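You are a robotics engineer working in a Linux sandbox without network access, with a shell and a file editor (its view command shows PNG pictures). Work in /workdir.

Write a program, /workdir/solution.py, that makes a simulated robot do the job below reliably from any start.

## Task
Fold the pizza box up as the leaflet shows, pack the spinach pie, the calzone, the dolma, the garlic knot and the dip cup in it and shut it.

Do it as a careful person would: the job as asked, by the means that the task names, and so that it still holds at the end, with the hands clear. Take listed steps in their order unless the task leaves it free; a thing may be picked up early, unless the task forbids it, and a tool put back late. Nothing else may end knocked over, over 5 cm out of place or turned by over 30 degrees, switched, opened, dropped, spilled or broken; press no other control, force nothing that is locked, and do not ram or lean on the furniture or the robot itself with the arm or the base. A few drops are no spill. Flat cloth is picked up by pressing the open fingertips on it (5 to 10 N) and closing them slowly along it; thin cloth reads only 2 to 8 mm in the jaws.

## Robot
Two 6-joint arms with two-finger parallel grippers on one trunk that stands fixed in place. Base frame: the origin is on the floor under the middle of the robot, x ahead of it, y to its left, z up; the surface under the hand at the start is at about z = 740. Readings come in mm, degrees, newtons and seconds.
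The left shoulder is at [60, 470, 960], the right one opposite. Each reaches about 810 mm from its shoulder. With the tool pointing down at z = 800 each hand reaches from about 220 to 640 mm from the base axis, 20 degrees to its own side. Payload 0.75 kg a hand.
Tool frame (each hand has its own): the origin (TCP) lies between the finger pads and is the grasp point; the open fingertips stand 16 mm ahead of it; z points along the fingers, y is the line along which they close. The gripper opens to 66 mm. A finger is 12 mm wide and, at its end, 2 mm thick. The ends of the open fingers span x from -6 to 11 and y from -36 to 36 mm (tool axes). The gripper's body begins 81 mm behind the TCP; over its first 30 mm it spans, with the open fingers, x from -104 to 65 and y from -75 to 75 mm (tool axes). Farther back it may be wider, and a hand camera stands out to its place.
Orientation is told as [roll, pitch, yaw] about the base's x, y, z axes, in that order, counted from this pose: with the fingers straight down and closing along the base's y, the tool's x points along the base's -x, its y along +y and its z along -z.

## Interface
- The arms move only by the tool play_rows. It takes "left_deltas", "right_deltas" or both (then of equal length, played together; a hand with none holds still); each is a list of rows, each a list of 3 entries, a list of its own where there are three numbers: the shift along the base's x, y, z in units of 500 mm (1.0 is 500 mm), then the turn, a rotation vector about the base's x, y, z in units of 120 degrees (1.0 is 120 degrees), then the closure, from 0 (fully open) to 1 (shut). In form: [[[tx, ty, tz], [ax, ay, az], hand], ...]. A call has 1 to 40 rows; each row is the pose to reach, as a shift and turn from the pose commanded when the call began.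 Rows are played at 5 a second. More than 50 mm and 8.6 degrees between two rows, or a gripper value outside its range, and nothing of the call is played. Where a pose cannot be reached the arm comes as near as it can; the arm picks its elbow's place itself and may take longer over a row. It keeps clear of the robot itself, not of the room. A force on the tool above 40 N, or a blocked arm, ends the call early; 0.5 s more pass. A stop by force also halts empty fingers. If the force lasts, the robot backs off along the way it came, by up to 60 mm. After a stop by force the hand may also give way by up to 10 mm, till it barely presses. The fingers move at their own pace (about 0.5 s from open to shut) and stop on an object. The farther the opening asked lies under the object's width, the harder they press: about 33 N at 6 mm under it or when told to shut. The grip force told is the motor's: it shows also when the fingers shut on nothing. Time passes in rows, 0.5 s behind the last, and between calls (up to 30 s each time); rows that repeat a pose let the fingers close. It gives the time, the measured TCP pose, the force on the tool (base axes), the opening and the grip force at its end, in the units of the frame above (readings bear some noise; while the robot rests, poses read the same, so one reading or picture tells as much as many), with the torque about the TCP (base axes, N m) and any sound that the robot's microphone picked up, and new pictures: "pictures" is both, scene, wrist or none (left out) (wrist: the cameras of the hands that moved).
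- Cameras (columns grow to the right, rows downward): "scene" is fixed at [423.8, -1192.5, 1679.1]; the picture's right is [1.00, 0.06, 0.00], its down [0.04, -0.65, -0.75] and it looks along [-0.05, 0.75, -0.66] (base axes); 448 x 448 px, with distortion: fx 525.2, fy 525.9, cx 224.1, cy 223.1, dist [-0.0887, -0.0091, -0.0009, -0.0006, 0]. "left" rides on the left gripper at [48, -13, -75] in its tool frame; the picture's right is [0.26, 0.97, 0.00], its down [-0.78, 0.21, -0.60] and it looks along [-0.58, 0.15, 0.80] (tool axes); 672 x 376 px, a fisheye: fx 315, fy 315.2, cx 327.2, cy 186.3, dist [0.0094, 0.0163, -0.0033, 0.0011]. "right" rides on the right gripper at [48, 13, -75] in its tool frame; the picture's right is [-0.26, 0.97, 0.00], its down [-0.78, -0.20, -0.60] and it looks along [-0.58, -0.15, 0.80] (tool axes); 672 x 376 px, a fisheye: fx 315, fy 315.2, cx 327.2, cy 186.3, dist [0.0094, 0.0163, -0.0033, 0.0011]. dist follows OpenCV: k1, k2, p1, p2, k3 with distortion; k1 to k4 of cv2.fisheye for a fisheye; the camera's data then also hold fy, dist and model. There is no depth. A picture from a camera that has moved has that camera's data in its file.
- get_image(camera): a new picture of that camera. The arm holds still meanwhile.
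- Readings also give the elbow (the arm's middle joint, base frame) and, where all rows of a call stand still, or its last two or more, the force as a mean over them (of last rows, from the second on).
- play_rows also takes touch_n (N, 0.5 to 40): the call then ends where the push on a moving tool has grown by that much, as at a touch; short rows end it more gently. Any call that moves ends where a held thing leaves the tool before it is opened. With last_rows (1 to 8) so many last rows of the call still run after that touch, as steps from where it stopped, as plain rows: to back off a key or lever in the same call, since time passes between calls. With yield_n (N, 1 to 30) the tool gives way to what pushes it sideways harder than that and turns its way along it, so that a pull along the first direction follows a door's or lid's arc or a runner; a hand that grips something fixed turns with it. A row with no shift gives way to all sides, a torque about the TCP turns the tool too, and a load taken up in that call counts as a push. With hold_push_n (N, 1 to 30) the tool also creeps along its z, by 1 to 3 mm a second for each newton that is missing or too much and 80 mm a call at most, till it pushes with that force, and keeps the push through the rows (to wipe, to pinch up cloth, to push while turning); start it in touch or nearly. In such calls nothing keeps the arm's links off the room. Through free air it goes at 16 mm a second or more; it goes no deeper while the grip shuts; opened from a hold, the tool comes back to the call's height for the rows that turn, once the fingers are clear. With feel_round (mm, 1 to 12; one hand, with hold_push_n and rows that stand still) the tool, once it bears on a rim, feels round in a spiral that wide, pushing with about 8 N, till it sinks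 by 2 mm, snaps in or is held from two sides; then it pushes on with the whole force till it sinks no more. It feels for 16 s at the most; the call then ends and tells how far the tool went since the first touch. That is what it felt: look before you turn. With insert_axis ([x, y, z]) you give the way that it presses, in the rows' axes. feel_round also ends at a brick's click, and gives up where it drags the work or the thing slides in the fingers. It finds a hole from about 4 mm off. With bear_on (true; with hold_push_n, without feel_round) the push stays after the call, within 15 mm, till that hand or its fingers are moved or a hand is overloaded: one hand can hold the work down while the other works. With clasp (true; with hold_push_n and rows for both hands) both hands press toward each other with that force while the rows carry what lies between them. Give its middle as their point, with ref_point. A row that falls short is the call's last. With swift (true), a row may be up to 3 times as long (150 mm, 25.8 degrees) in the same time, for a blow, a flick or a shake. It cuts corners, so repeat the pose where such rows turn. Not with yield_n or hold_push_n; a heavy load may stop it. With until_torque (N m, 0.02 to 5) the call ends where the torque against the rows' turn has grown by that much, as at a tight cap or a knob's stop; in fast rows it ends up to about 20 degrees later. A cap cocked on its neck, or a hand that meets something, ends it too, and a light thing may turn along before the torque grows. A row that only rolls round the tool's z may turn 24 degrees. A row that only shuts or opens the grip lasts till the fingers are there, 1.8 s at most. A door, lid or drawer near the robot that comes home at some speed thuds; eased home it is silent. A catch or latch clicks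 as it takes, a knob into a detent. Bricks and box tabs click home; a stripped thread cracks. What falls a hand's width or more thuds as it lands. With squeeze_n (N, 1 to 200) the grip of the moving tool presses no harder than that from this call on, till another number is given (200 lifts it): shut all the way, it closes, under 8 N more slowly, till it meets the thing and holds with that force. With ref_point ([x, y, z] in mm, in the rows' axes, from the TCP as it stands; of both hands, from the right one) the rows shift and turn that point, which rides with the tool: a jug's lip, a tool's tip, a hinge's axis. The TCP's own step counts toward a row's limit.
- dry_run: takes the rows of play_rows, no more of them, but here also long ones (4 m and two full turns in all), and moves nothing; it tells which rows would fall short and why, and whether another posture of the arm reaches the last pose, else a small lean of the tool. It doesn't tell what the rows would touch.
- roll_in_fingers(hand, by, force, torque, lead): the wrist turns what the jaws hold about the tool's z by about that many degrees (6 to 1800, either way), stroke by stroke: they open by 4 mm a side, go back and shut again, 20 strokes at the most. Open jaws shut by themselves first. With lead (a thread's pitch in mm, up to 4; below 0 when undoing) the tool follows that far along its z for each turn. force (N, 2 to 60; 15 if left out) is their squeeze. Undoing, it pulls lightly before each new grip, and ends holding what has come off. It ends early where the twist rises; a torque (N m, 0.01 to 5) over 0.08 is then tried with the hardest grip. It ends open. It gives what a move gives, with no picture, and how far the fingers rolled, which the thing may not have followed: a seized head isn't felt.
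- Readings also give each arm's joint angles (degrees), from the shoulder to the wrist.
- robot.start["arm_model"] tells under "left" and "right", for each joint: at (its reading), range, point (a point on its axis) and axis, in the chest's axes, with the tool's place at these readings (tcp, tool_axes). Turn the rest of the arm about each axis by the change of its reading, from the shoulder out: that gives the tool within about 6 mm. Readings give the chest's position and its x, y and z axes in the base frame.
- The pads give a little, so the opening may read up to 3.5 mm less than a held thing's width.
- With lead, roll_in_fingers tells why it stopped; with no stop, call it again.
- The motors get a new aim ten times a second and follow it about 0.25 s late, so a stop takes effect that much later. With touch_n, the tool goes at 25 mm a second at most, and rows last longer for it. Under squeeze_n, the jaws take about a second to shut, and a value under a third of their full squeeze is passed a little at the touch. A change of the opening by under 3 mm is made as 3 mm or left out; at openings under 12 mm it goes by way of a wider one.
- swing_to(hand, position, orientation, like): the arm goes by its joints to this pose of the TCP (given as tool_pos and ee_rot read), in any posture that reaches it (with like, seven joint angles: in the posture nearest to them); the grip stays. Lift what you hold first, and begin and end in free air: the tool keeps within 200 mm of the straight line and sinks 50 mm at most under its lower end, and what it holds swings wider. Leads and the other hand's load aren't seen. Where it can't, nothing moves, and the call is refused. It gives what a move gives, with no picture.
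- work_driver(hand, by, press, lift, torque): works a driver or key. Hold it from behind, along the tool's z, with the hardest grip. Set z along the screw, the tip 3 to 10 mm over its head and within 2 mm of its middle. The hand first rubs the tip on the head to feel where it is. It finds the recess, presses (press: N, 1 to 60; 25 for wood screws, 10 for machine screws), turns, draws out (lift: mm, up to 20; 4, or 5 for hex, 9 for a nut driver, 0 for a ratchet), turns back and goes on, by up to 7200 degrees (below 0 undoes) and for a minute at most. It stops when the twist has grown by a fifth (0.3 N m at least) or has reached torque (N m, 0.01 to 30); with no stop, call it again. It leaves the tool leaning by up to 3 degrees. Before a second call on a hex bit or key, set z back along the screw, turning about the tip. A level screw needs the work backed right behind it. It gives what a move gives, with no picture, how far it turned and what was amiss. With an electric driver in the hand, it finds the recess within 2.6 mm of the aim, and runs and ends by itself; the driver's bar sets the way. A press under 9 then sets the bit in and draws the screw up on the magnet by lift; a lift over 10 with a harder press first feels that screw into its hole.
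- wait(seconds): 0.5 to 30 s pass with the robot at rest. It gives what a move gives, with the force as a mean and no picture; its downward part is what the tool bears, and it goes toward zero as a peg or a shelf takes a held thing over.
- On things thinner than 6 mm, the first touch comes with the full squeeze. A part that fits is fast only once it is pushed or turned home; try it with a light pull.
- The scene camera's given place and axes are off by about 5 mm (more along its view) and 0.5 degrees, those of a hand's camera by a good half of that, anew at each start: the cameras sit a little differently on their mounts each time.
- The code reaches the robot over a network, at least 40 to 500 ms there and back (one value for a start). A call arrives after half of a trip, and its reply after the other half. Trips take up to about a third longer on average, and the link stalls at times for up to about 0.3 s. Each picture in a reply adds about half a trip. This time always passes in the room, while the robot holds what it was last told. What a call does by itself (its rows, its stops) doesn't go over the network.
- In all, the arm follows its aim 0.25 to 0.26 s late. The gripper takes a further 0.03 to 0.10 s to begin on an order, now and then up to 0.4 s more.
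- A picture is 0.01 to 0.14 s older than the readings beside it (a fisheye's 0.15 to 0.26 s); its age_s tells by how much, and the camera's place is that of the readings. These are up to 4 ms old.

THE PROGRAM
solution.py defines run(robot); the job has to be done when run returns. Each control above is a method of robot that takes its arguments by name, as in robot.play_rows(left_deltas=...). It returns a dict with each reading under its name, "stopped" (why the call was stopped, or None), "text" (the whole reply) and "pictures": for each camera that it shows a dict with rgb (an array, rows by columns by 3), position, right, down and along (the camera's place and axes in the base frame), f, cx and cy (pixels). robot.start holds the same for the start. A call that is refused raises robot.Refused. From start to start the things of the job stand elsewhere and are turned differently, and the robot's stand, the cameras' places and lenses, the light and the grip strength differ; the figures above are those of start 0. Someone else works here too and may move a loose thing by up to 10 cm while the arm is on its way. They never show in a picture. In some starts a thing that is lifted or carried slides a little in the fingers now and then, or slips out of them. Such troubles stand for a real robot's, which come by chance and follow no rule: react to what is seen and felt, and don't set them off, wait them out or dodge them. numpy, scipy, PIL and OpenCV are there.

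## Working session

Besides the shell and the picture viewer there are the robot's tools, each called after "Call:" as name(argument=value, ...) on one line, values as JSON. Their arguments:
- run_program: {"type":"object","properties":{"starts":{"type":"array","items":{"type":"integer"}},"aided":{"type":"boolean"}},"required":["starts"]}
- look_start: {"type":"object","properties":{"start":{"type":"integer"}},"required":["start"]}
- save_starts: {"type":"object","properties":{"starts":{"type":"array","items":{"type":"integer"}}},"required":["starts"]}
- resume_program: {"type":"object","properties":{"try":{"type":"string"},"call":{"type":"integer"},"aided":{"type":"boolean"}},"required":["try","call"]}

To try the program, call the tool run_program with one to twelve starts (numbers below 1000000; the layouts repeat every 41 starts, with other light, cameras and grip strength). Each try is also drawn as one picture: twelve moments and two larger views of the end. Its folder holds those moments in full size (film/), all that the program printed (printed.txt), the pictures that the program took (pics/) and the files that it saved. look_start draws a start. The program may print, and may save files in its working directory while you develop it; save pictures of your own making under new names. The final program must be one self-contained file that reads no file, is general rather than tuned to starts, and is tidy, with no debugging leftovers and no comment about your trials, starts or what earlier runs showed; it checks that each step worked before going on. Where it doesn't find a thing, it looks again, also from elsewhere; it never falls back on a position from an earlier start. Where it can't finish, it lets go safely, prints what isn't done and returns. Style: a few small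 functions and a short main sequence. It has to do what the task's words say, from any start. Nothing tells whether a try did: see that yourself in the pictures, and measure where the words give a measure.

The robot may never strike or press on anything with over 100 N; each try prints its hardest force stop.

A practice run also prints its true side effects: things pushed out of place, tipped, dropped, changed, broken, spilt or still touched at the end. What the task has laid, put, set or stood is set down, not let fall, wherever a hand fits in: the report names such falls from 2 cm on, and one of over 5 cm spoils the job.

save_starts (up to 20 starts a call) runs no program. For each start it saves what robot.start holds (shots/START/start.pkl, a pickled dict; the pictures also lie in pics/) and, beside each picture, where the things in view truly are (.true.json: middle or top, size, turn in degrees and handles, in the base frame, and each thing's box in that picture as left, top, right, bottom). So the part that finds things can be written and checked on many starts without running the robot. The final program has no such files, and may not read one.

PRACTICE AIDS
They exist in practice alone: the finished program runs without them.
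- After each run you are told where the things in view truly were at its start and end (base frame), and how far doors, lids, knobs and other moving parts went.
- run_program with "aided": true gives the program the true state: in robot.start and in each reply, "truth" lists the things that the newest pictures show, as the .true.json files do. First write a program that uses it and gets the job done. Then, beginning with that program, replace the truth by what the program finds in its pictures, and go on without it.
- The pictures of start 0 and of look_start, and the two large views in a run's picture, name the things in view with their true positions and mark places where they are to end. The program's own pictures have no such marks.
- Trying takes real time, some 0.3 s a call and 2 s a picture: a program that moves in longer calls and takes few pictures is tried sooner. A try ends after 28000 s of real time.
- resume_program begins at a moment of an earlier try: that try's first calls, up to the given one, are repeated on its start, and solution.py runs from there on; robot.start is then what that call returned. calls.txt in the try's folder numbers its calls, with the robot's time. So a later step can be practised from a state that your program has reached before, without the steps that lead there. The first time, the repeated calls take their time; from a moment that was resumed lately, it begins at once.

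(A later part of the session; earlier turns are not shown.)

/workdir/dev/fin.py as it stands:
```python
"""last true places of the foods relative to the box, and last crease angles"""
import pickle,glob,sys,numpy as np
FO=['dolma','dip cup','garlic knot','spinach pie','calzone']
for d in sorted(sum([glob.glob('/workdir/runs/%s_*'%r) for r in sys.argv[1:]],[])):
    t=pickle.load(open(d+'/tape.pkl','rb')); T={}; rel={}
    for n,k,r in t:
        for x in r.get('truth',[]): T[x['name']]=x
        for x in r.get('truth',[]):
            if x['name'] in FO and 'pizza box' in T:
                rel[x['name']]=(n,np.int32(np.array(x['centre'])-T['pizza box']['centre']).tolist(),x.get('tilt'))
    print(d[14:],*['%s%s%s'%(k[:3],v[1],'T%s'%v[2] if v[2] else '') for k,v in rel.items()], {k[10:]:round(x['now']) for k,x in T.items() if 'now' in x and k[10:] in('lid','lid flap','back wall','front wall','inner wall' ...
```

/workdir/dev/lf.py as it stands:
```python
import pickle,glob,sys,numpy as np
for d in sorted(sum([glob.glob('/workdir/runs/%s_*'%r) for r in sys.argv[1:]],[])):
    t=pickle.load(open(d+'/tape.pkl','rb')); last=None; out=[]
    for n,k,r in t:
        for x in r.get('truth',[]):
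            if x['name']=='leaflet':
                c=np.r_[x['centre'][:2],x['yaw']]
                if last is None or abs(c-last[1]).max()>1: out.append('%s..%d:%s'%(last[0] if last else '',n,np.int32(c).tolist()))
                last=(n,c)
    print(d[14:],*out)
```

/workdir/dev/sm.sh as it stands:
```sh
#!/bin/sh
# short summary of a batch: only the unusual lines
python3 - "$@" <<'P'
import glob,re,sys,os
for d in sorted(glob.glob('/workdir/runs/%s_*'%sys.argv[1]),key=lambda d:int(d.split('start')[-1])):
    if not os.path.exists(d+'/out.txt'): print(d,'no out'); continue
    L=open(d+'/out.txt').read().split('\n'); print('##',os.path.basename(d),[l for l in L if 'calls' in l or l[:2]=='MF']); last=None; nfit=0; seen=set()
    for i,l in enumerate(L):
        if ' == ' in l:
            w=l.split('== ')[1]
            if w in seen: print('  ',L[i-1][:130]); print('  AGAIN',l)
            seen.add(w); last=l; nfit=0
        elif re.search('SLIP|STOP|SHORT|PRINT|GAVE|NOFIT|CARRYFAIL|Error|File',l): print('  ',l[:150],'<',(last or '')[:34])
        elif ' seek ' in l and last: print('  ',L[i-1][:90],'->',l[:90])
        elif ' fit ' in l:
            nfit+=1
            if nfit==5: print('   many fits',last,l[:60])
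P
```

Call:
run_program(starts=[4,9,19,1,3,22,25,2,6], aided=true)

```text
start 4: the program ran to its end; ended at 1508 s after 522 calls; force stops 0; side effects: none; picture: runs/080_start4/film.png
truly, at the start (base frame, mm): pizza box middle [497.0, -12.0, 741.0], turned 174.0 degrees; spinach pie middle [268.0, 309.0, 751.0], turned 115.0 degrees; pizza box inside top [497.0, -14.0, 743.0], turned 174.0 degrees; calzone middle [479.0, 290.0, 751.0], turned -78.0 degrees; dolma middle [290.0, -214.0, 750.0], turned 143.0 degrees; garlic knot middle [360.0, -486.0, 751.0], turned -120.0 degrees; dip cup middle [593.0, 306.0, 752.0], turned -98.0 degrees; pizza box right back ear middle [370.0, -120.0, 741.0], turned to 0.0 degrees (shut 90.0, open 0.0); pizza box right side middle [382.0, 0.0, 741.0], turned to 0.0 degrees (shut 90.0, open 0.0); pizza box right lid wing middle [367.0, -241.0, 741.0], turned to 0.0 degrees (shut 90.0, open 0.0); pizza box back wall middle [485.0, -133.0, 741.0], turned to -0.0 degrees (shut 90.0, open 0.0); pizza box lid middle [473.0, -248.0, 741.0], turned to 0.0 degrees (shut 90.0, open 0.0); pizza box right front ear middle [394.0, 122.0, 741.0], turned to -0.0 degrees (shut 90.0, open 0.0); pizza box inner wall middle [515.0, 164.0, 741.0], turned to 0.0 degrees (shut 90.0, open 0.0); pizza box wall top middle [512.0, 136.0, 741.0], turned to -0.0 degrees (shut 90.0, open 0.0); pizza box front wall middle [510.0, 109.0, 741.0], turned to -0.0 degrees (shut 90.0, open 0.0)
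truly, at the end (base frame, mm): pizza box middle [394.0, 18.0, 741.0], turned -177.0 degrees; pizza box wall top middle [389.0, 111.0, 791.0], turned to 88.7 degrees (shut 90.0, open 0.0); pizza box front wall middle [389.0, 114.0, 766.0], turned to 89.4 degrees (shut 90.0, open 0.0); pizza box inner wall middle [389.0, 107.0, 767.0], turned to 90.5 degrees (shut 90.0, open 0.0); pizza box lid flap middle [389.0, 103.0, 766.0], turned to 86.0 degrees (shut 90.0, open 0.0); pizza box back wall middle [399.0, -80.0, 766.0], turned to 87.6 degrees (shut 90.0, open 0.0)
truly, parts that move: pizza box right back ear turns from 90 (shut) to 0 (open) degrees: 0 at the start, -64.9 to 158.1 on the way, 90 at the end; pizza box right side turns from 90 (shut) to 0 (open) degrees: 0 at the start, 0 to 156.6 on the way, 90.7 at the end; pizza box right lid wing turns from 90 (shut) to 0 (open) degrees: 0 at the start, 0 to 158.6 on the way, 94.3 at the end; pizza box back wall turns from 90 (shut) to 0 (open) degrees: -0 at the start, -5.6 to 90.7 on the way, 87.6 at the end; pizza box lid turns from 90 (shut) to 0 (open) degrees: 0 at the start, -1.7 to 93.9 on the way, 93.7 at the end; pizza box right front ear turns from 90 (shut) to 0 (open) degrees: -0 at the start, -64.9 to 148 on the way, 89.6 at the end; pizza box inner wall turns from 90 (shut) to 0 (open) degrees: 0 at the start, 0 to 109.5 on the way, 90.5 at the end; pizza box wall top turns from 90 (shut) to 0 (open) degrees: -0 at the start, -0 to 98 on the way, 88.7 at the end

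start 9: the program ran to its end; ended at 1512 s after 554 calls; force stops 0; side effects: none; picture: runs/080_start9/film.png
truly, at the start (base frame, mm): pizza box middle [370.0, 154.0, 741.0], turned -160.0 degrees; spinach pie middle [532.0, 426.0, 751.0], turned -175.0 degrees; pizza box inside top [371.0, 153.0, 743.0], turned -160.0 degrees; calzone middle [293.0, 472.0, 751.0], turned -37.0 degrees; dolma middle [290.0, -325.0, 750.0], turned -36.0 degrees; garlic knot middle [323.0, -224.0, 751.0], turned -120.0 degrees; dip cup middle [679.0, 319.0, 752.0], turned -134.0 degrees; pizza box right lid wing middle [354.0, -108.0, 741.0], turned to 0.0 degrees (shut 90.0, open 0.0); pizza box right back ear middle [303.0, 1.0, 741.0], turned to 0.0 degrees (shut 90.0, open 0.0); pizza box lid middle [453.0, -68.0, 741.0], turned to 0.0 degrees (shut 90.0, open 0.0); pizza box left front ear middle [436.0, 310.0, 741.0], turned to -0.0 degrees (shut 90.0, open 0.0); pizza box back wall middle [412.0, 41.0, 741.0], turned to -0.0 degrees (shut 90.0, open 0.0); pizza box lid flap middle [492.0, -173.0, 741.0], turned to 0.0 degrees (shut 90.0, open 0.0); pizza box wall top middle [318.0, 294.0, 741.0], turned to -0.0 degrees (shut 90.0, open 0.0); pizza box inner wall middle [308.0, 320.0, 741.0], turned to 0.0 degrees (shut 90.0, open 0.0); pizza box front wall middle [328.0, 268.0, 741.0], turned to -0.0 degrees (shut 90.0, open 0.0)
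truly, at the end (base frame, mm): pizza box middle [404.0, 24.0, 741.0], turned -177.0 degrees; pizza box inside top [404.0, 22.0, 743.0], turned -177.0 degrees; pizza box wall top middle [399.0, 117.0, 791.0], turned to 89.1 degrees (shut 90.0, open 0.0); pizza box front wall middle [399.0, 121.0, 766.0], turned to 89.4 degrees (shut 90.0, open 0.0); pizza box inner wall middle [399.0, 113.0, 767.0], turned to 90.1 degrees (shut 90.0, open 0.0); pizza box lid flap middle [399.0, 109.0, 764.0], turned to 86.0 degrees (shut 90.0, open 0.0); pizza box back wall middle [408.0, -73.0, 766.0], turned to 88.0 degrees (shut 90.0, open 0.0)
truly, parts that move: pizza box right lid wing turns from 90 (shut) to 0 (open) degrees: 0 at the start, 0 to 160.2 on the way, 95.3 at the end; pizza box right back ear turns from 90 (shut) to 0 (open) degrees: 0 at the start, -65.5 to 158 on the way, 89.9 at the end; pizza box lid turns from 90 (shut) to 0 (open) degrees: 0 at the start, -2.7 to 93.9 on the way, 93.9 at the end; pizza box left front ear turns from 90 (shut) to 0 (open) degrees: -0 at the start, -74.7 to 149.1 on the way, 89.6 at the end; pizza box back wall turns from 90 (shut) to 0 (open) degrees: -0 at the start, -3.4 to 90.7 on the way, 88 at the end; pizza box lid flap turns from 90 (shut) to 0 (open) degrees: 0 at the start, 0 to 123.7 on the way, 86 at the end; pizza box wall top turns from 90 (shut) to 0 (open) degrees: -0 at the start, -0 to 98 on the way, 89.1 at the end; pizza box inner wall turns from 90 (shut) to 0 (open) degrees: 0 at the start, 0 to 109.1 on the way, 90.1 at the end

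start 19: the program ran to its end; ended at 1501 s after 509 calls; force stops 0; side effects: none; picture: runs/080_start19/film.png
truly, at the start (base frame, mm): pizza box middle [448.0, 191.0, 741.0], turned 162.0 degrees; spinach pie middle [290.0, 499.0, 751.0], turned 158.0 degrees; pizza box inside top [447.0, 190.0, 743.0], turned 162.0 degrees; calzone middle [421.0, 555.0, 751.0], turned 53.0 degrees; dolma middle [439.0, -359.0, 750.0], turned 106.0 degrees; garlic knot middle [555.0, -131.0, 751.0], turned -161.0 degrees; dip cup middle [609.0, 531.0, 752.0], turned 105.0 degrees; pizza box right front ear middle [376.0, 344.0, 741.0], turned to -0.0 degrees (shut 90.0, open 0.0); pizza box inner wall middle [503.0, 359.0, 741.0], turned to 0.0 degrees (shut 90.0, open 0.0); pizza box wall top middle [495.0, 333.0, 741.0], turned to -0.0 degrees (shut 90.0, open 0.0); pizza box front wall middle [486.0, 307.0, 741.0], turned to -0.0 degrees (shut 90.0, open 0.0); pizza box right side middle [337.0, 228.0, 741.0], turned to 0.0 degrees (shut 90.0, open 0.0); pizza box left front ear middle [596.0, 271.0, 741.0], turned to -0.0 degrees (shut 90.0, open 0.0); pizza box left side middle [558.0, 155.0, 741.0], turned to 0.0 degrees (shut 90.0, open 0.0); pizza box right back ear middle [299.0, 114.0, 741.0], turned to 0.0 degrees (shut 90.0, open 0.0); pizza box back wall middle [409.0, 76.0, 741.0], turned to -0.0 degrees (shut 90.0, open 0.0)
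truly, at the end (base frame, mm): pizza box middle [393.0, 24.0, 741.0], turned -177.0 degrees; pizza box inside top [393.0, 23.0, 743.0], turned -177.0 degrees; pizza box wall top middle [388.0, 118.0, 791.0], turned to 90.5 degrees (shut 90.0, open 0.0); pizza box front wall middle [388.0, 121.0, 766.0], turned to 89.4 degrees (shut 90.0, open 0.0); pizza box inner wall middle [388.0, 114.0, 766.0], turned to 88.7 degrees (shut 90.0, open 0.0); pizza box lid flap middle [388.0, 109.0, 764.0], turned to 85.3 degrees (shut 90.0, open 0.0); pizza box back wall middle [398.0, -73.0, 766.0], turned to 87.6 degrees (shut 90.0, open 0.0)
truly, parts that move: pizza box right front ear turns from 90 (shut) to 0 (open) degrees: -0 at the start, -65 to 147.7 on the way, 89.6 at the end; pizza box inner wall turns from 90 (shut) to 0 (open) degrees: 0 at the start, 0 to 108.6 on the way, 88.7 at the end; pizza box wall top turns from 90 (shut) to 0 (open) degrees: -0 at the start, -0 to 98 on the way, 90.5 at the end; pizza box front wall turns from 90 (shut) to 0 (open) degrees: -0 at the start, -0 to 90.5 on the way, 89.4 at the end; pizza box right side turns from 90 (shut) to 0 (open) degrees: 0 at the start, 0 to 156.6 on the way, 90.6 at the end; pizza box left front ear turns from 90 (shut) to 0 (open) degrees: -0 at the start, -73.2 to 149.1 on the way, 89.6 at the end; pizza box left side turns from 90 (shut) to 0 (open) degrees: 0 at the start, 0 to 159.2 on the way, 89.9 at the end; pizza box right back ear turns from 90 (shut) to 0 (open) degrees: 0 at the start, -64.9 to 157.9 on the way, 90 at the end

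start 1: the program ran to its end; ended at 1413 s after 508 calls; force stops 0; side effects: none; picture: runs/080_start1/film.png
truly, at the start (base frame, mm): pizza box middle [312.0, 33.0, 741.0], turned 162.0 degrees; spinach pie middle [380.0, 446.0, 751.0], turned -88.0 degrees; pizza box inside top [312.0, 31.0, 743.0], turned 162.0 degrees; calzone middle [462.0, 265.0, 751.0], turned -83.0 degrees; dolma middle [359.0, -425.0, 750.0], turned -80.0 degrees; garlic knot middle [297.0, -418.0, 751.0], turned 87.0 degrees; dip cup middle [581.0, 339.0, 752.0], turned 62.0 degrees; pizza box left back ear middle [385.0, -118.0, 741.0], turned to 0.0 degrees (shut 90.0, open 0.0); pizza box left lid wing middle [339.0, -229.0, 741.0], turned to 0.0 degrees (shut 90.0, open 0.0); pizza box back wall middle [275.0, -82.0, 741.0], turned to -0.0 degrees (shut 90.0, open 0.0); pizza box inner wall middle [367.0, 201.0, 741.0], turned to 0.0 degrees (shut 90.0, open 0.0); pizza box left side middle [423.0, -3.0, 741.0], turned to 0.0 degrees (shut 90.0, open 0.0); pizza box wall top middle [359.0, 175.0, 741.0], turned to -0.0 degrees (shut 90.0, open 0.0); pizza box front wall middle [350.0, 148.0, 741.0], turned to -0.0 degrees (shut 90.0, open 0.0); pizza box lid middle [239.0, -193.0, 741.0], turned to -0.0 degrees (shut 90.0, open 0.0); pizza box right front ear middle [240.0, 185.0, 741.0], turned to -0.0 degrees (shut 90.0, open 0.0)
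truly, at the end (base frame, mm): pizza box middle [394.0, 23.0, 741.0], turned -177.0 degrees; pizza box inside top [394.0, 21.0, 743.0], turned -177.0 degrees; pizza box wall top middle [389.0, 116.0, 791.0], turned to 90.3 degrees (shut 90.0, open 0.0); pizza box front wall middle [389.0, 119.0, 766.0], turned to 89.4 degrees (shut 90.0, open 0.0); pizza box lid flap middle [389.0, 108.0, 765.0], turned to 85.8 degrees (shut 90.0, open 0.0); pizza box back wall middle [399.0, -75.0, 766.0], turned to 87.6 degrees (shut 90.0, open 0.0)
truly, parts that move: pizza box left back ear turns from 90 (shut) to 0 (open) degrees: 0 at the start, -69 to 157.4 on the way, 89.5 at the end; pizza box left lid wing turns from 90 (shut) to 0 (open) degrees: 0 at the start, 0 to 165.2 on the way, 98.2 at the end; pizza box back wall turns from 90 (shut) to 0 (open) degrees: -0 at the start, -3.8 to 90.7 on the way, 87.6 at the end; pizza box inner wall turns from 90 (shut) to 0 (open) degrees: 0 at the start, 0 to 110.1 on the way, 88.9 at the end; pizza box left side turns from 90 (shut) to 0 (open) degrees: 0 at the start, 0 to 158 on the way, 90.1 at the end; pizza box wall top turns from 90 (shut) to 0 (open) degrees: -0 at the start, -0 to 97.1 on the way, 90.3 at the end; pizza box front wall turns from 90 (shut) to 0 (open) degrees: -0 at the start, -0 to 90.6 on the way, 89.4 at the end; pizza box lid turns from 90 (shut) to 0 (open) degrees: -0 at the start, -1.6 to 94.3 on the way, 94 at the end

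start 3: the program ran to its end; ended at 1564 s after 520 calls; force stops 0; side effects: none; picture: runs/080_start3/film.png
truly, at the start (base frame, mm): pizza box middle [338.0, 74.0, 741.0], turned 153.0 degrees; spinach pie middle [271.0, 463.0, 751.0], turned 150.0 degrees; pizza box inside top [337.0, 72.0, 743.0], turned 153.0 degrees; calzone middle [409.0, 364.0, 751.0], turned -114.0 degrees; dolma middle [362.0, -304.0, 750.0], turned 98.0 degrees; garlic knot middle [426.0, -322.0, 751.0], turned -26.0 degrees; dip cup middle [232.0, 301.0, 752.0], turned 157.0 degrees; pizza box left back ear middle [385.0, -87.0, 741.0], turned to 0.0 degrees (shut 90.0, open 0.0); pizza box back wall middle [282.0, -34.0, 741.0], turned to -0.0 degrees (shut 90.0, open 0.0); pizza box left lid wing middle [322.0, -189.0, 741.0], turned to 0.0 degrees (shut 90.0, open 0.0); pizza box lid middle [229.0, -137.0, 741.0], turned to 0.0 degrees (shut 90.0, open 0.0); pizza box left side middle [441.0, 20.0, 741.0], turned to 0.0 degrees (shut 90.0, open 0.0); pizza box right back ear middle [180.0, 20.0, 741.0], turned to 0.0 degrees (shut 90.0, open 0.0); pizza box right lid wing middle [133.0, -91.0, 741.0], turned to 0.0 degrees (shut 90.0, open 0.0); pizza box inner wall middle [420.0, 230.0, 741.0], turned to 0.0 degrees (shut 90.0, open 0.0); pizza box right side middle [235.0, 127.0, 741.0], turned to 0.0 degrees (shut 90.0, open 0.0)
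truly, at the end (base frame, mm): pizza box middle [397.0, 21.0, 741.0], turned -177.0 degrees; pizza box inside top [397.0, 19.0, 743.0], turned -177.0 degrees; pizza box wall top middle [393.0, 114.0, 791.0], turned to 89.0 degrees (shut 90.0, open 0.0); pizza box front wall middle [393.0, 118.0, 766.0], turned to 89.4 degrees (shut 90.0, open 0.0); pizza box lid flap middle [393.0, 106.0, 765.0], turned to 86.1 degrees (shut 90.0, open 0.0); pizza box back wall middle [402.0, -77.0, 766.0], turned to 88.1 degrees (shut 90.0, open 0.0)
truly, parts that move: pizza box left back ear turns from 90 (shut) to 0 (open) degrees: 0 at the start, -75.3 to 157.5 on the way, 90 at the end; pizza box back wall turns from 90 (shut) to 0 (open) degrees: -0 at the start, -1.9 to 90.7 on the way, 88.1 at the end; pizza box left lid wing turns from 90 (shut) to 0 (open) degrees: 0 at the start, 0 to 158.4 on the way, 94.1 at the end; pizza box lid turns from 90 (shut) to 0 (open) degrees: 0 at the start, -1.4 to 94.1 on the way, 93.7 at the end; pizza box left side turns from 90 (shut) to 0 (open) degrees: 0 at the start, 0 to 159.8 on the way, 89.9 at the end; pizza box right back ear turns from 90 (shut) to 0 (open) degrees: 0 at the start, -65.5 to 158 on the way, 90 at the end; pizza box right lid wing turns from 90 (shut) to 0 (open) degrees: 0 at the start, 0 to 157.9 on the way, 94 at the end; pizza box inner wall turns from 90 (shut) to 0 (open) degrees: 0 at the start, -0.1 to 110.1 on the way, 90.1 at the end

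start 22: the program ran to its end; ended at 1598 s after 528 calls; force stops 0; side effects: none; picture: runs/080_start22/film.png
truly, at the start (base frame, mm): pizza box middle [337.0, -55.0, 741.0], turned -150.0 degrees; spinach pie middle [256.0, 244.0, 751.0], turned -11.0 degrees; pizza box inside top [338.0, -56.0, 743.0], turned -150.0 degrees; calzone middle [442.0, 188.0, 751.0], turned 18.0 degrees; dolma middle [503.0, -453.0, 750.0], turned 53.0 degrees; garlic knot middle [320.0, -520.0, 751.0], turned -42.0 degrees; dip cup middle [519.0, 348.0, 752.0], turned 131.0 degrees; pizza box left front ear middle [376.0, 110.0, 741.0], turned to -0.0 degrees (shut 90.0, open 0.0); pizza box back wall middle [398.0, -159.0, 741.0], turned to -0.0 degrees (shut 90.0, open 0.0); pizza box lid middle [457.0, -260.0, 741.0], turned to 0.0 degrees (shut 90.0, open 0.0); pizza box right back ear middle [298.0, -217.0, 741.0], turned to 0.0 degrees (shut 90.0, open 0.0); pizza box right lid wing middle [367.0, -316.0, 741.0], turned to 0.0 degrees (shut 90.0, open 0.0); pizza box left side middle [438.0, 4.0, 741.0], turned to 0.0 degrees (shut 90.0, open 0.0); pizza box front wall middle [276.0, 50.0, 741.0], turned to -0.0 degrees (shut 90.0, open 0.0); pizza box wall top middle [262.0, 74.0, 741.0], turned to -0.0 degrees (shut 90.0, open 0.0); pizza box inner wall middle [248.0, 98.0, 741.0], turned to 0.0 degrees (shut 90.0, open 0.0)
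truly, at the end (base frame, mm): pizza box middle [413.0, 36.0, 741.0], turned -178.0 degrees; pizza box wall top middle [410.0, 130.0, 791.0], turned to 88.9 degrees (shut 90.0, open 0.0); pizza box front wall middle [409.0, 133.0, 766.0], turned to 89.4 degrees (shut 90.0, open 0.0); pizza box lid flap middle [410.0, 121.0, 766.0], turned to 86.4 degrees (shut 90.0, open 0.0); pizza box back wall middle [416.0, -61.0, 766.0], turned to 87.8 degrees (shut 90.0, open 0.0)
truly, parts that move: pizza box left front ear turns from 90 (shut) to 0 (open) degrees: -0 at the start, -75 to 147.9 on the way, 89.6 at the end; pizza box back wall turns from 90 (shut) to 0 (open) degrees: -0 at the start, -7.3 to 90.7 on the way, 87.8 at the end; pizza box lid turns from 90 (shut) to 0 (open) degrees: 0 at the start, -1.8 to 93.4 on the way, 93.4 at the end; pizza box right back ear turns from 90 (shut) to 0 (open) degrees: 0 at the start, -61.8 to 158 on the way, 90 at the end; pizza box right lid wing turns from 90 (shut) to 0 (open) degrees: 0 at the start, 0 to 162 on the way, 96.5 at the end; pizza box left side turns from 90 (shut) to 0 (open) degrees: 0 at the start, 0 to 159.7 on the way, 90 at the end; pizza box front wall turns from 90 (shut) to 0 (open) degrees: -0 at the start, -0 to 90.6 on the way, 89.4 at the end; pizza box wall top turns from 90 (shut) to 0 (open) degrees: -0 at the start, -0 to 97.7 on the way, 88.9 at the end

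start 25: the program ran to its end; ended at 1449 s after 504 calls; force stops 0; side effects: none; picture: runs/080_start25/film.png
truly, at the start (base frame, mm): pizza box middle [426.0, 68.0, 741.0], turned 158.0 degrees; spinach pie middle [421.0, 341.0, 751.0], turned -143.0 degrees; pizza box inside top [425.0, 67.0, 743.0], turned 158.0 degrees; calzone middle [627.0, 430.0, 751.0], turned -179.0 degrees; dolma middle [433.0, -362.0, 750.0], turned 89.0 degrees; garlic knot middle [570.0, -272.0, 751.0], turned 126.0 degrees; dip cup middle [523.0, 366.0, 752.0], turned -164.0 degrees; pizza box back wall middle [380.0, -44.0, 741.0], turned to -0.0 degrees (shut 90.0, open 0.0); pizza box right back ear middle [273.0, 0.0, 741.0], turned to 0.0 degrees (shut 90.0, open 0.0); pizza box lid middle [337.0, -152.0, 741.0], turned to 0.0 degrees (shut 90.0, open 0.0); pizza box right lid wing middle [237.0, -115.0, 741.0], turned to 0.0 degrees (shut 90.0, open 0.0); pizza box left back ear middle [488.0, -87.0, 741.0], turned to 0.0 degrees (shut 90.0, open 0.0); pizza box right side middle [318.0, 112.0, 741.0], turned to 0.0 degrees (shut 90.0, open 0.0); pizza box left lid wing middle [434.0, -195.0, 741.0], turned to 0.0 degrees (shut 90.0, open 0.0); pizza box left side middle [533.0, 25.0, 741.0], turned to 0.0 degrees (shut 90.0, open 0.0); pizza box lid flap middle [295.0, -255.0, 741.0], turned to 0.0 degrees (shut 90.0, open 0.0)
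truly, at the end (base frame, mm): pizza box middle [404.0, 29.0, 741.0], turned -177.0 degrees; pizza box wall top middle [400.0, 122.0, 791.0], turned to 90.0 degrees (shut 90.0, open 0.0); pizza box front wall middle [400.0, 125.0, 766.0], turned to 89.4 degrees (shut 90.0, open 0.0); pizza box lid flap middle [400.0, 114.0, 764.0], turned to 85.9 degrees (shut 90.0, open 0.0); pizza box back wall middle [408.0, -69.0, 766.0], turned to 88.1 degrees (shut 90.0, open 0.0)
truly, parts that move: pizza box back wall turns from 90 (shut) to 0 (open) degrees: -0 at the start, -4.9 to 90.7 on the way, 88.1 at the end; pizza box right back ear turns from 90 (shut) to 0 (open) degrees: 0 at the start, -62.2 to 158.9 on the way, 90 at the end; pizza box lid turns from 90 (shut) to 0 (open) degrees: 0 at the start, -1.6 to 93.9 on the way, 93.9 at the end; pizza box right lid wing turns from 90 (shut) to 0 (open) degrees: 0 at the start, 0 to 158.9 on the way, 94.5 at the end; pizza box left back ear turns from 90 (shut) to 0 (open) degrees: 0 at the start, -71.4 to 155.6 on the way, 90 at the end; pizza box right side turns from 90 (shut) to 0 (open) degrees: 0 at the start, 0 to 155.7 on the way, 89.9 at the end; pizza box left lid wing turns from 90 (shut) to 0 (open) degrees: 0 at the start, 0 to 163.2 on the way, 97 at the end; pizza box left side turns from 90 (shut) to 0 (open) degrees: 0 at the start, 0 to 158.6 on the way, 89.9 at the end

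start 2: the program ran to its end; ended at 1953 s after 624 calls; force stops 0; side effects: none; picture: runs/080_start2/film.png
truly, at the start (base frame, mm): pizza box middle [424.0, -93.0, 741.0], turned 10.0 degrees; spinach pie middle [465.0, 349.0, 751.0], turned 19.0 degrees; pizza box inside top [424.0, -91.0, 743.0], turned 10.0 degrees; calzone middle [365.0, 438.0, 751.0], turned -133.0 degrees; dolma middle [399.0, -416.0, 750.0], turned 166.0 degrees; garlic knot middle [533.0, -368.0, 751.0], turned -11.0 degrees; dip cup middle [581.0, 284.0, 752.0], turned 60.0 degrees; pizza box left lid wing middle [278.0, 126.0, 741.0], turned to 0.0 degrees (shut 90.0, open 0.0); pizza box lid middle [383.0, 141.0, 741.0], turned to 0.0 degrees (shut 90.0, open 0.0); pizza box left front ear middle [331.0, -233.0, 741.0], turned to -0.0 degrees (shut 90.0, open 0.0); pizza box back wall middle [403.0, 27.0, 741.0], turned to -0.0 degrees (shut 90.0, open 0.0); pizza box left back ear middle [289.0, 6.0, 741.0], turned to 0.0 degrees (shut 90.0, open 0.0); pizza box front wall middle [445.0, -212.0, 741.0], turned to -0.0 degrees (shut 90.0, open 0.0); pizza box wall top middle [450.0, -240.0, 741.0], turned to -0.0 degrees (shut 90.0, open 0.0); pizza box left side middle [310.0, -113.0, 741.0], turned to 0.0 degrees (shut 90.0, open 0.0); pizza box inner wall middle [454.0, -267.0, 741.0], turned to 0.0 degrees (shut 90.0, open 0.0)
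truly, at the end (base frame, mm): pizza box wall top middle [391.0, -119.0, 791.0], turned to 90.3 degrees (shut 90.0, open 0.0); pizza box front wall middle [391.0, -122.0, 766.0], turned to 89.4 degrees (shut 90.0, open 0.0); pizza box inner wall middle [391.0, -115.0, 766.0], turned to 88.9 degrees (shut 90.0, open 0.0); pizza box back wall middle [401.0, 72.0, 766.0], turned to 88.0 degrees (shut 90.0, open 0.0)
truly, parts that move: pizza box left lid wing turns from 90 (shut) to 0 (open) degrees: 0 at the start, 0 to 164.3 on the way, 97.8 at the end; pizza box lid turns from 90 (shut) to 0 (open) degrees: 0 at the start, -2.6 to 93.6 on the way, 93.6 at the end; pizza box left front ear turns from 90 (shut) to 0 (open) degrees: -0 at the start, -69.2 to 146.5 on the way, 89.6 at the end; pizza box back wall turns from 90 (shut) to 0 (open) degrees: -0 at the start, -2.5 to 90.7 on the way, 88 at the end; pizza box left back ear turns from 90 (shut) to 0 (open) degrees: 0 at the start, -69.1 to 157.7 on the way, 90 at the end; pizza box front wall turns from 90 (shut) to 0 (open) degrees: -0 at the start, -0 to 90.6 on the way, 89.4 at the end; pizza box wall top turns from 90 (shut) to 0 (open) degrees: -0 at the start, -0 to 97.9 on the way, 90.3 at the end; pizza box left side turns from 90 (shut) to 0 (open) degrees: 0 at the start, 0 to 157.9 on the way, 90.2 at the end

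start 6: the program ran to its end; ended at 1470 s after 525 calls; force stops 0; side effects: none; picture: runs/080_start6/film.png
truly, at the start (base frame, mm): pizza box middle [360.0, 45.0, 741.0], turned -5.0 degrees; spinach pie middle [592.0, 396.0, 751.0], turned -105.0 degrees; pizza box inside top [360.0, 47.0, 743.0], turned -5.0 degrees; calzone middle [573.0, 222.0, 751.0], turned -27.0 degrees; dolma middle [286.0, -213.0, 750.0], turned 4.0 degrees; garlic knot middle [409.0, -245.0, 751.0], turned 5.0 degrees; dip cup middle [233.0, 489.0, 752.0], turned 110.0 degrees; pizza box right lid wing middle [486.0, 276.0, 741.0], turned to 0.0 degrees (shut 90.0, open 0.0); pizza box lid flap middle [388.0, 393.0, 741.0], turned to 0.0 degrees (shut 90.0, open 0.0); pizza box lid middle [379.0, 282.0, 741.0], turned to 0.0 degrees (shut 90.0, open 0.0); pizza box front wall middle [350.0, -76.0, 741.0], turned to -0.0 degrees (shut 90.0, open 0.0); pizza box wall top middle [348.0, -103.0, 741.0], turned to -0.0 degrees (shut 90.0, open 0.0); pizza box inner wall middle [346.0, -131.0, 741.0], turned to 0.0 degrees (shut 90.0, open 0.0); pizza box right back ear middle [486.0, 156.0, 741.0], turned to 0.0 degrees (shut 90.0, open 0.0); pizza box left front ear middle [235.0, -67.0, 741.0], turned to -0.0 degrees (shut 90.0, open 0.0); pizza box right front ear middle [466.0, -86.0, 741.0], turned to -0.0 degrees (shut 90.0, open 0.0)
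truly, at the end (base frame, mm): pizza box wall top middle [391.0, -112.0, 791.0], turned to 89.1 degrees (shut 90.0, open 0.0); pizza box front wall middle [391.0, -115.0, 766.0], turned to 89.4 degrees (shut 90.0, open 0.0); pizza box inner wall middle [391.0, -108.0, 766.0], turned to 90.0 degrees (shut 90.0, open 0.0); pizza box back wall middle [397.0, 79.0, 766.0], turned to 87.7 degrees (shut 90.0, open 0.0)
truly, parts that move: pizza box right lid wing turns from 90 (shut) to 0 (open) degrees: 0 at the start, 0 to 166.7 on the way, 99 at the end; pizza box lid flap turns from 90 (shut) to 0 (open) degrees: 0 at the start, 0 to 119.7 on the way, 85.4 at the end; pizza box lid turns from 90 (shut) to 0 (open) degrees: 0 at the start, -1.6 to 94.4 on the way, 94.4 at the end; pizza box front wall turns from 90 (shut) to 0 (open) degrees: -0 at the start, -0 to 90.6 on the way, 89.4 at the end; pizza box wall top turns from 90 (shut) to 0 (open) degrees: -0 at the start, -0 to 97.8 on the way, 89.1 at the end; pizza box inner wall turns from 90 (shut) to 0 (open) degrees: 0 at the start, 0 to 110.2 on the way, 90 at the end; pizza box right back ear turns from 90 (shut) to 0 (open) degrees: 0 at the start, -73.4 to 156.3 on the way, 90 at the end; pizza box left front ear turns from 90 (shut) to 0 (open) degrees: -0 at the start, -63.8 to 147.2 on the way, 89.6 at the end
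```

```bash
cd /workdir; sh dev/sm.sh 080; python3 dev/fin.py 080; python3 dev/lf.py 080; cp -r src src_080
```

```text
## 080_start1 ['MF 68 0.0 0.0 0.0 0.0', '508 calls 779 s real']
## 080_start2 ['MF 70 0.0 0.0 0.0 0.0', '624 calls 1010 s real']
   38 see dolma [401 410 145.] 0.01 d=4 [ 1 -84.]  -> 51 seek ('dolm', 404, 493, 15)
   442 STOP stopped in row 8 (right hand): the held thing left the tool; the commanded pose is now the measured one < 405 == pack the dolma
   443 CARRYFAIL dolma r cost 6 [441 67 90.] w 31.8 < 405 == pack the dolma
   448 anchor left [-0 0 -0.] -> 467 seek ('dolm', 400, 454, 0)
   470 fit 557 0.000 [397 30 -0.] [ 4.2 0.4 -0 ] ffe=86/90 nfe=85/90
  AGAIN 470 == pack the dolma
   527 STOP stopped in row 1 (left hand): the held thing left the tool; the commanded pose is now the measured one < 519 == pack the spinach pie
   528 CARRYFAIL spina l cost 17 [429 -2 180.] w 54.2 < 519 == pack the spinach pie
   533 anchor left [0 0 0.] -> 552 seek ('spin', 413, -384, 90)
   555 fit 552 0.000 [397 30 0.] [4 0.3 0 ] ffe=86/90 nfe=85/90
  AGAIN 555 == pack the spinach pie
## 080_start3 ['MF 68 0.0 0.0 0.0 0.0', '520 calls 864 s real']
## 080_start4 ['MF 68 0.0 0.0 0.0 0.0', '522 calls 824 s real']
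## 080_start6 ['MF 66 0.0 0.0 0.0 0.0', '525 calls 831 s real']
## 080_start9 ['MF 78 0.0 0.0 0.0 0.0', '554 calls 844 s real']
   many fits 17 == bring the blank within reach 136 fit 2041 0.002 [404 134 2.] [-3 -0.7 -0.1]
## 080_start19 ['MF 68 0.0 0.0 0.0 0.0', '509 calls 820 s real']
   many fits 17 == bring the blank within reach 110 fit 464 0.001 [403 134 -2.] [ 1.6 -3.4 -0.1]
   317 SLIP [-5 15 4.] < 301 == fold the flap up
## 080_start22 ['MF 66 0.0 0.0 0.0 0.0', '528 calls 882 s real']
   71 NOFIT 50 0.097 [400 135 0.] [ 27.6 21.3 -14.7] < 17 == bring the blank within reach
   many fits 17 == bring the blank within reach 123 fit 432 0.000 [401 133 -0.] [-5.5 -1 -0.2]
   390 see dolma [ 477 -434 100.] 0.04 d=26 [ 33 -47.]  -> 410 seek ('dolm', 438, -388, 25)
## 080_start25 ['MF 64 0.0 0.0 0.0 0.0', '504 calls 791 s real']
   many fits 17 == bring the blank within reach 136 fit 439 0.000 [403 138 -0.] [ 3.2 2.7 -0.1]
080_start1 spi[38, 37, 13] cal[-38, 39, 13] dol[45, -39, 12] gar[3, -36, 13] dip[-49, -32, 14] {'back wall': 88, 'inner wall': 89, 'front wall': 89, 'lid': 94, 'lid flap': 86}
080_start19 spi[40, 38, 13] cal[-37, 34, 13] dol[41, -41, 12] gar[6, -42, 13] dip[-44, -35, 14] {'inner wall': 89, 'front wall': 89, 'back wall': 88, 'lid flap': 85, 'lid': 94}
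080_start2 spi[40, 29, 13] cal[-38, 39, 13] dol[39, -42, 12] gar[0, -36, 13] dip[-53, -27, 14] {'lid': 94, 'back wall': 88, 'front wall': 89, 'inner wall': 89, 'lid flap': 86}
080_start22 spi[40, 36, 13] cal[-38, 38, 13] dol[43, -43, 12] gar[7, -41, 13] dip[-47, -34, 14] {'back wall': 88, 'lid': 93, 'front wall': 89, 'inner wall': 90, 'lid flap': 86}
080_start25 spi[36, 37, 13] cal[-37, 37, 13] dol[40, -42, 12] gar[2, -38, 13] dip[-49, -33, 14] {'back wall': 88, 'lid': 94, 'lid flap': 86, 'inner wall': 89, 'front wall': 89}
080_start3 spi[43, 36, 13] cal[-38, 35, 13] dol[43, -40, 12] gar[6, -40, 13] dip[-47, -35, 14] {'back wall': 88, 'lid': 94, 'inner wall': 90, 'lid flap': 86, 'front wall': 89}
080_start4 spi[37, 36, 13] cal[-35, 38, 13] dol[45, -42, 12] gar[6, -41, 13] dip[-47, -33, 14] {'back wall': 88, 'lid': 94, 'inner wall': 90, 'front wall': 89, 'lid flap': 86}
080_start6 spi[42, 35, 13] cal[-37, 37, 13] dol[42, -42, 12] gar[6, -38, 13] dip[-49, -29, 14] {'lid flap': 85, 'lid': 94, 'front wall': 89, 'inner wall': 90, 'back wall': 88}
080_start9 spi[40, 34, 13] cal[-36, 36, 13] dol[46, -45, 12] gar[6, -41, 13] dip[-48, -31, 14] {'lid': 94, 'back wall': 88, 'lid flap': 86, 'inner wall': 90, 'front wall': 89}
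080_start1 ..506:[738, -89, -71]
080_start19 ..32:[754, -29, -75]
080_start2 ..66:[743, -92, -77]
080_start22 ..45:[670, -46, -82]
080_start25 ..20:[809, 95, -99]
080_start3 ..13:[652, -51, -82] 37..83:[661, -52, -85]
080_start4 ..32:[746, 15, -93]
080_start6 ..12:[638, -61, -84] 68..169:[643, -63, -86]
080_start9 ..452:[743, 46, -93]
```

```bash
cd /workdir; awk 'length > 120 {print FILENAME":"FNR":"length": "$0}' src/*.py; cat dev/ed.py
```

```text
src/d_box.py:25:123:         'inner wall': panel('wall top', Y, across((87.6, 152.3), (87.6, 198), (67, 198), (64, 201), (34, 201), (31, 198))),
src/d_box.py:32:123:                 ('front ear', name + ' side', Y, ((94, 93.3), (138.7, 93.3), (138.7, 136.5), (127.5, 151.6), (94, 151.6))),
src/d_box.py:33:128:                 ('back ear', name + ' side', -Y, ((94, -93.3), (138.7, -93.3), (138.7, -133.5), (127.5, -148.6), (94, -148.6))),
src/e_fit.py:73:129:             rows[:, self.slot[views[0].carrier]][:, 15:] = -onto_plane @ np.c_[np.eye(3), np.radians(np.cross(np.eye(3), ray).T)]
src/e_fit.py:85:124:         prior = np.diag(np.r_[np.ones(n), 100, 100, 30, [doubt[c] for c in CREASES], np.tile(self.SLIP, len(views))] ** -2.)
src/e_fit.py:155:122:     table, card = (sum(getattr(view, kind)[mask].sum() for view, mask in zip(views, masks)) for kind in ('table', 'card'))
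src/e_food.py:24:121: LIKE, FAINT = .73, .5    # the scores from which a food counts as seen: anywhere, and where it is expected or hard to see
src/e_food.py:37:122:     votes[view.cover([np.maximum(face, [-np.inf, -np.inf, 15]) for face in box.faces() if face[:, 2].max() > 27]) > 0] = 0
src/e_food.py:84:123:         seen = [sample(evidence(view, colour, box, known), view.project(plane)) * clearness(view, plane) for view in views]
src/f_move.py:20:122:     return int(max(np.linalg.norm(end[0] - start[0]) / mm, np.linalg.norm(rotvec(end[1] @ start[1].T)) / degrees) + .9999)
src/f_move.py:98:124:             count = max(max(steps_needed(arm.goal, end, step, twist), int(np.linalg.norm(end[2] - arm.force) / 3 + .999), 1)
src/f_move.py:104:122:                 rows[arm] += [(*arm.aim(*pose, f), arm.opening) for pose, f in zip(between(arm.goal, end, count), forces)]
src/f_move.py:148:122:         """Ease off, rise to `height`, swing over, clear of the backdrop, come down at a waypoint and go on from there."""
src/g_job.py:74:121:             self.foods[name] = np.r_[(origin + R @ Q.T @ ([x, y, 0] - before))[:2], yaw + box.pose[2] - self.box.pose[2]]
src/g_job.py:111:123:         known = {name: pose for name, pose in self.foods.items() if name not in names and in_box(self.box, name, pose, 15)}
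src/g_job.py:126:121:         """Note where the table top is free to be seen, or lies under the blank or a food, and where its near edge is."""
src/h_room.py:13:122:             for xs, y, z in (((-28, 28), 75, -81.), ((-104, 70), 30, -81.), ((40, 70), 30, -65.), ((-35, 35), 35, -200.))]
src/h_room.py:21:123:         self.map = MAP_STEP * cv2.distanceTransform(np.uint8(ground | (MAP[..., 0] < 500)), cv2.DIST_L2, 5).clip(0, 99) - 8
src/i_food.py:5:122: # Where each food goes in the box (x, y, yaw), in the order of packing. The row with the calzone lies to the robot's left.
src/i_food.py:20:137:     spots = [*(slot + grid(range(-6, 7, 3), range(-6, 7, 3)).reshape(-1, 3)), *grid(range(-64, 65, 8), range(-64, 65, 8)).reshape(-1, 3)]
src/i_food.py:21:144:     targets = [Target(np.linalg.norm(spot - slot) + 20 * (twist % 180 > 0), np.r_[(origin + axes @ spot)[:2], job.box.pose[2] + yaw + twist], 4)
src/i_food.py:39:133:     outline = np.vstack([np.linspace(a, b, 6) for a, b in zip(footprint(name, NONE), np.roll(footprint(name, NONE), 1, 0))] + [NONE])
src/i_food.py:51:125:     targets = [t._replace(cost=t.cost + tight(outline @ turn(t.pose[2] * Z).T + [*t.pose[:2], 10], margin)) for t in targets]
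src/i_food.py:55:121:     leans = sorted(product((0, 10, -10, 20, -20, 30, -30), (0, 6, -6, 12, -12)), key=lambda l: abs(l[0]) + 4 * abs(l[1]))
src/i_food.py:95:121:     """Bring a hand down over a food, planning anew while that is not where it was seen last. None if no grip will do."""
src/i_food.py:133:132:         hands.travel(arm, *[Way(put.tip + rise * Z, put.R) for rise in (CARRY, CARRY, 60, 48, 36, 28)], height=CARRY, carrying=True)
src/j_fold.py:6:121: OUTER, OUTER_FOR_LID, INNER, CENTRAL = Place(400, 135, 160, -1), Place(400, 135, 146, 1), Place(355, 135), Place(396, 30)
src/j_fold.py:134:124:         return onward * (c * Z - s * self.out) - inward * (c * self.out + s * Z - self.fold.uplift * min(angle / 16, 1) * Z)
src/j_fold.py:145:129:         return self.way(r * c + 1.5 * s, r * s + 1.5 - 1.5 * c, self.axes(11, 12), opening, share * self.force(angle, 0, onward))
src/j_fold.py:188:126:         self.bend_over(ways + [self.on_face(a, 20 if a > 90 else 40, L - 16) for a in (*np.arange(90, bend, 10), bend)], bend)
src/j_fold.py:216:127:     bend = min(job.bent[name] + short / SPRING_BACK, 166) if name in job.bent and short < 15 else job.bent.get(name, fold.bend)
src/j_fold.py:252:138:     hands.move(arm, *[Way(here.tip, here.R, 16)] * 3, Way(here.tip + 45 * Z, hands.leaned(arm, here.tip + 45 * Z, here.R)), squeeze_n=200)
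src/j_fold.py:288:127:     hands.move(arm, *[push(*angles, 46, 32, 2.5, drop=12) for angles in ((2, 17, 3), (12, 24, 6), (25, 28, 10), (42, 30, 12))],
src/j_fold.py:303:132:     hands.move(arm, *[by_finger([0, y, 4], R, -Y, 101 - y, 2 * Y) for y in (78, 84)], Way([0, 95, 4], R, 0, -4 * Z), step=2, hold=3)
src/k_shut.py:23:135:         return Way(on_lid(.5 * total, .5 * total, 183) + 10 * toward_back(total + flap), hand(0, 0, flap - 90 + total), opening, force)
src/k_shut.py:89:129:                Way([-40, 220, 110], hand(0, -10, 0)), Way([0, 190, 110], hand(0, 10, 25)), Way([0, 150, 100], hand(0, 0, 25), 0))
src/l_main.py:67:121:                 job.table.move(arm, Way(tip, R, arm.width + 8), Way(tip, R), Way(clear, job.table.leaned(arm, clear, R)),
def sub(f,a,b,n=1):
    f='/workdir/'+(f if '/' in f else 'src/'+f+'.py');s=open(f).read();assert a in s,(f,a);open(f,'w').write(s.replace(a,b) if n==0 else s.replace(a,b,n))
```

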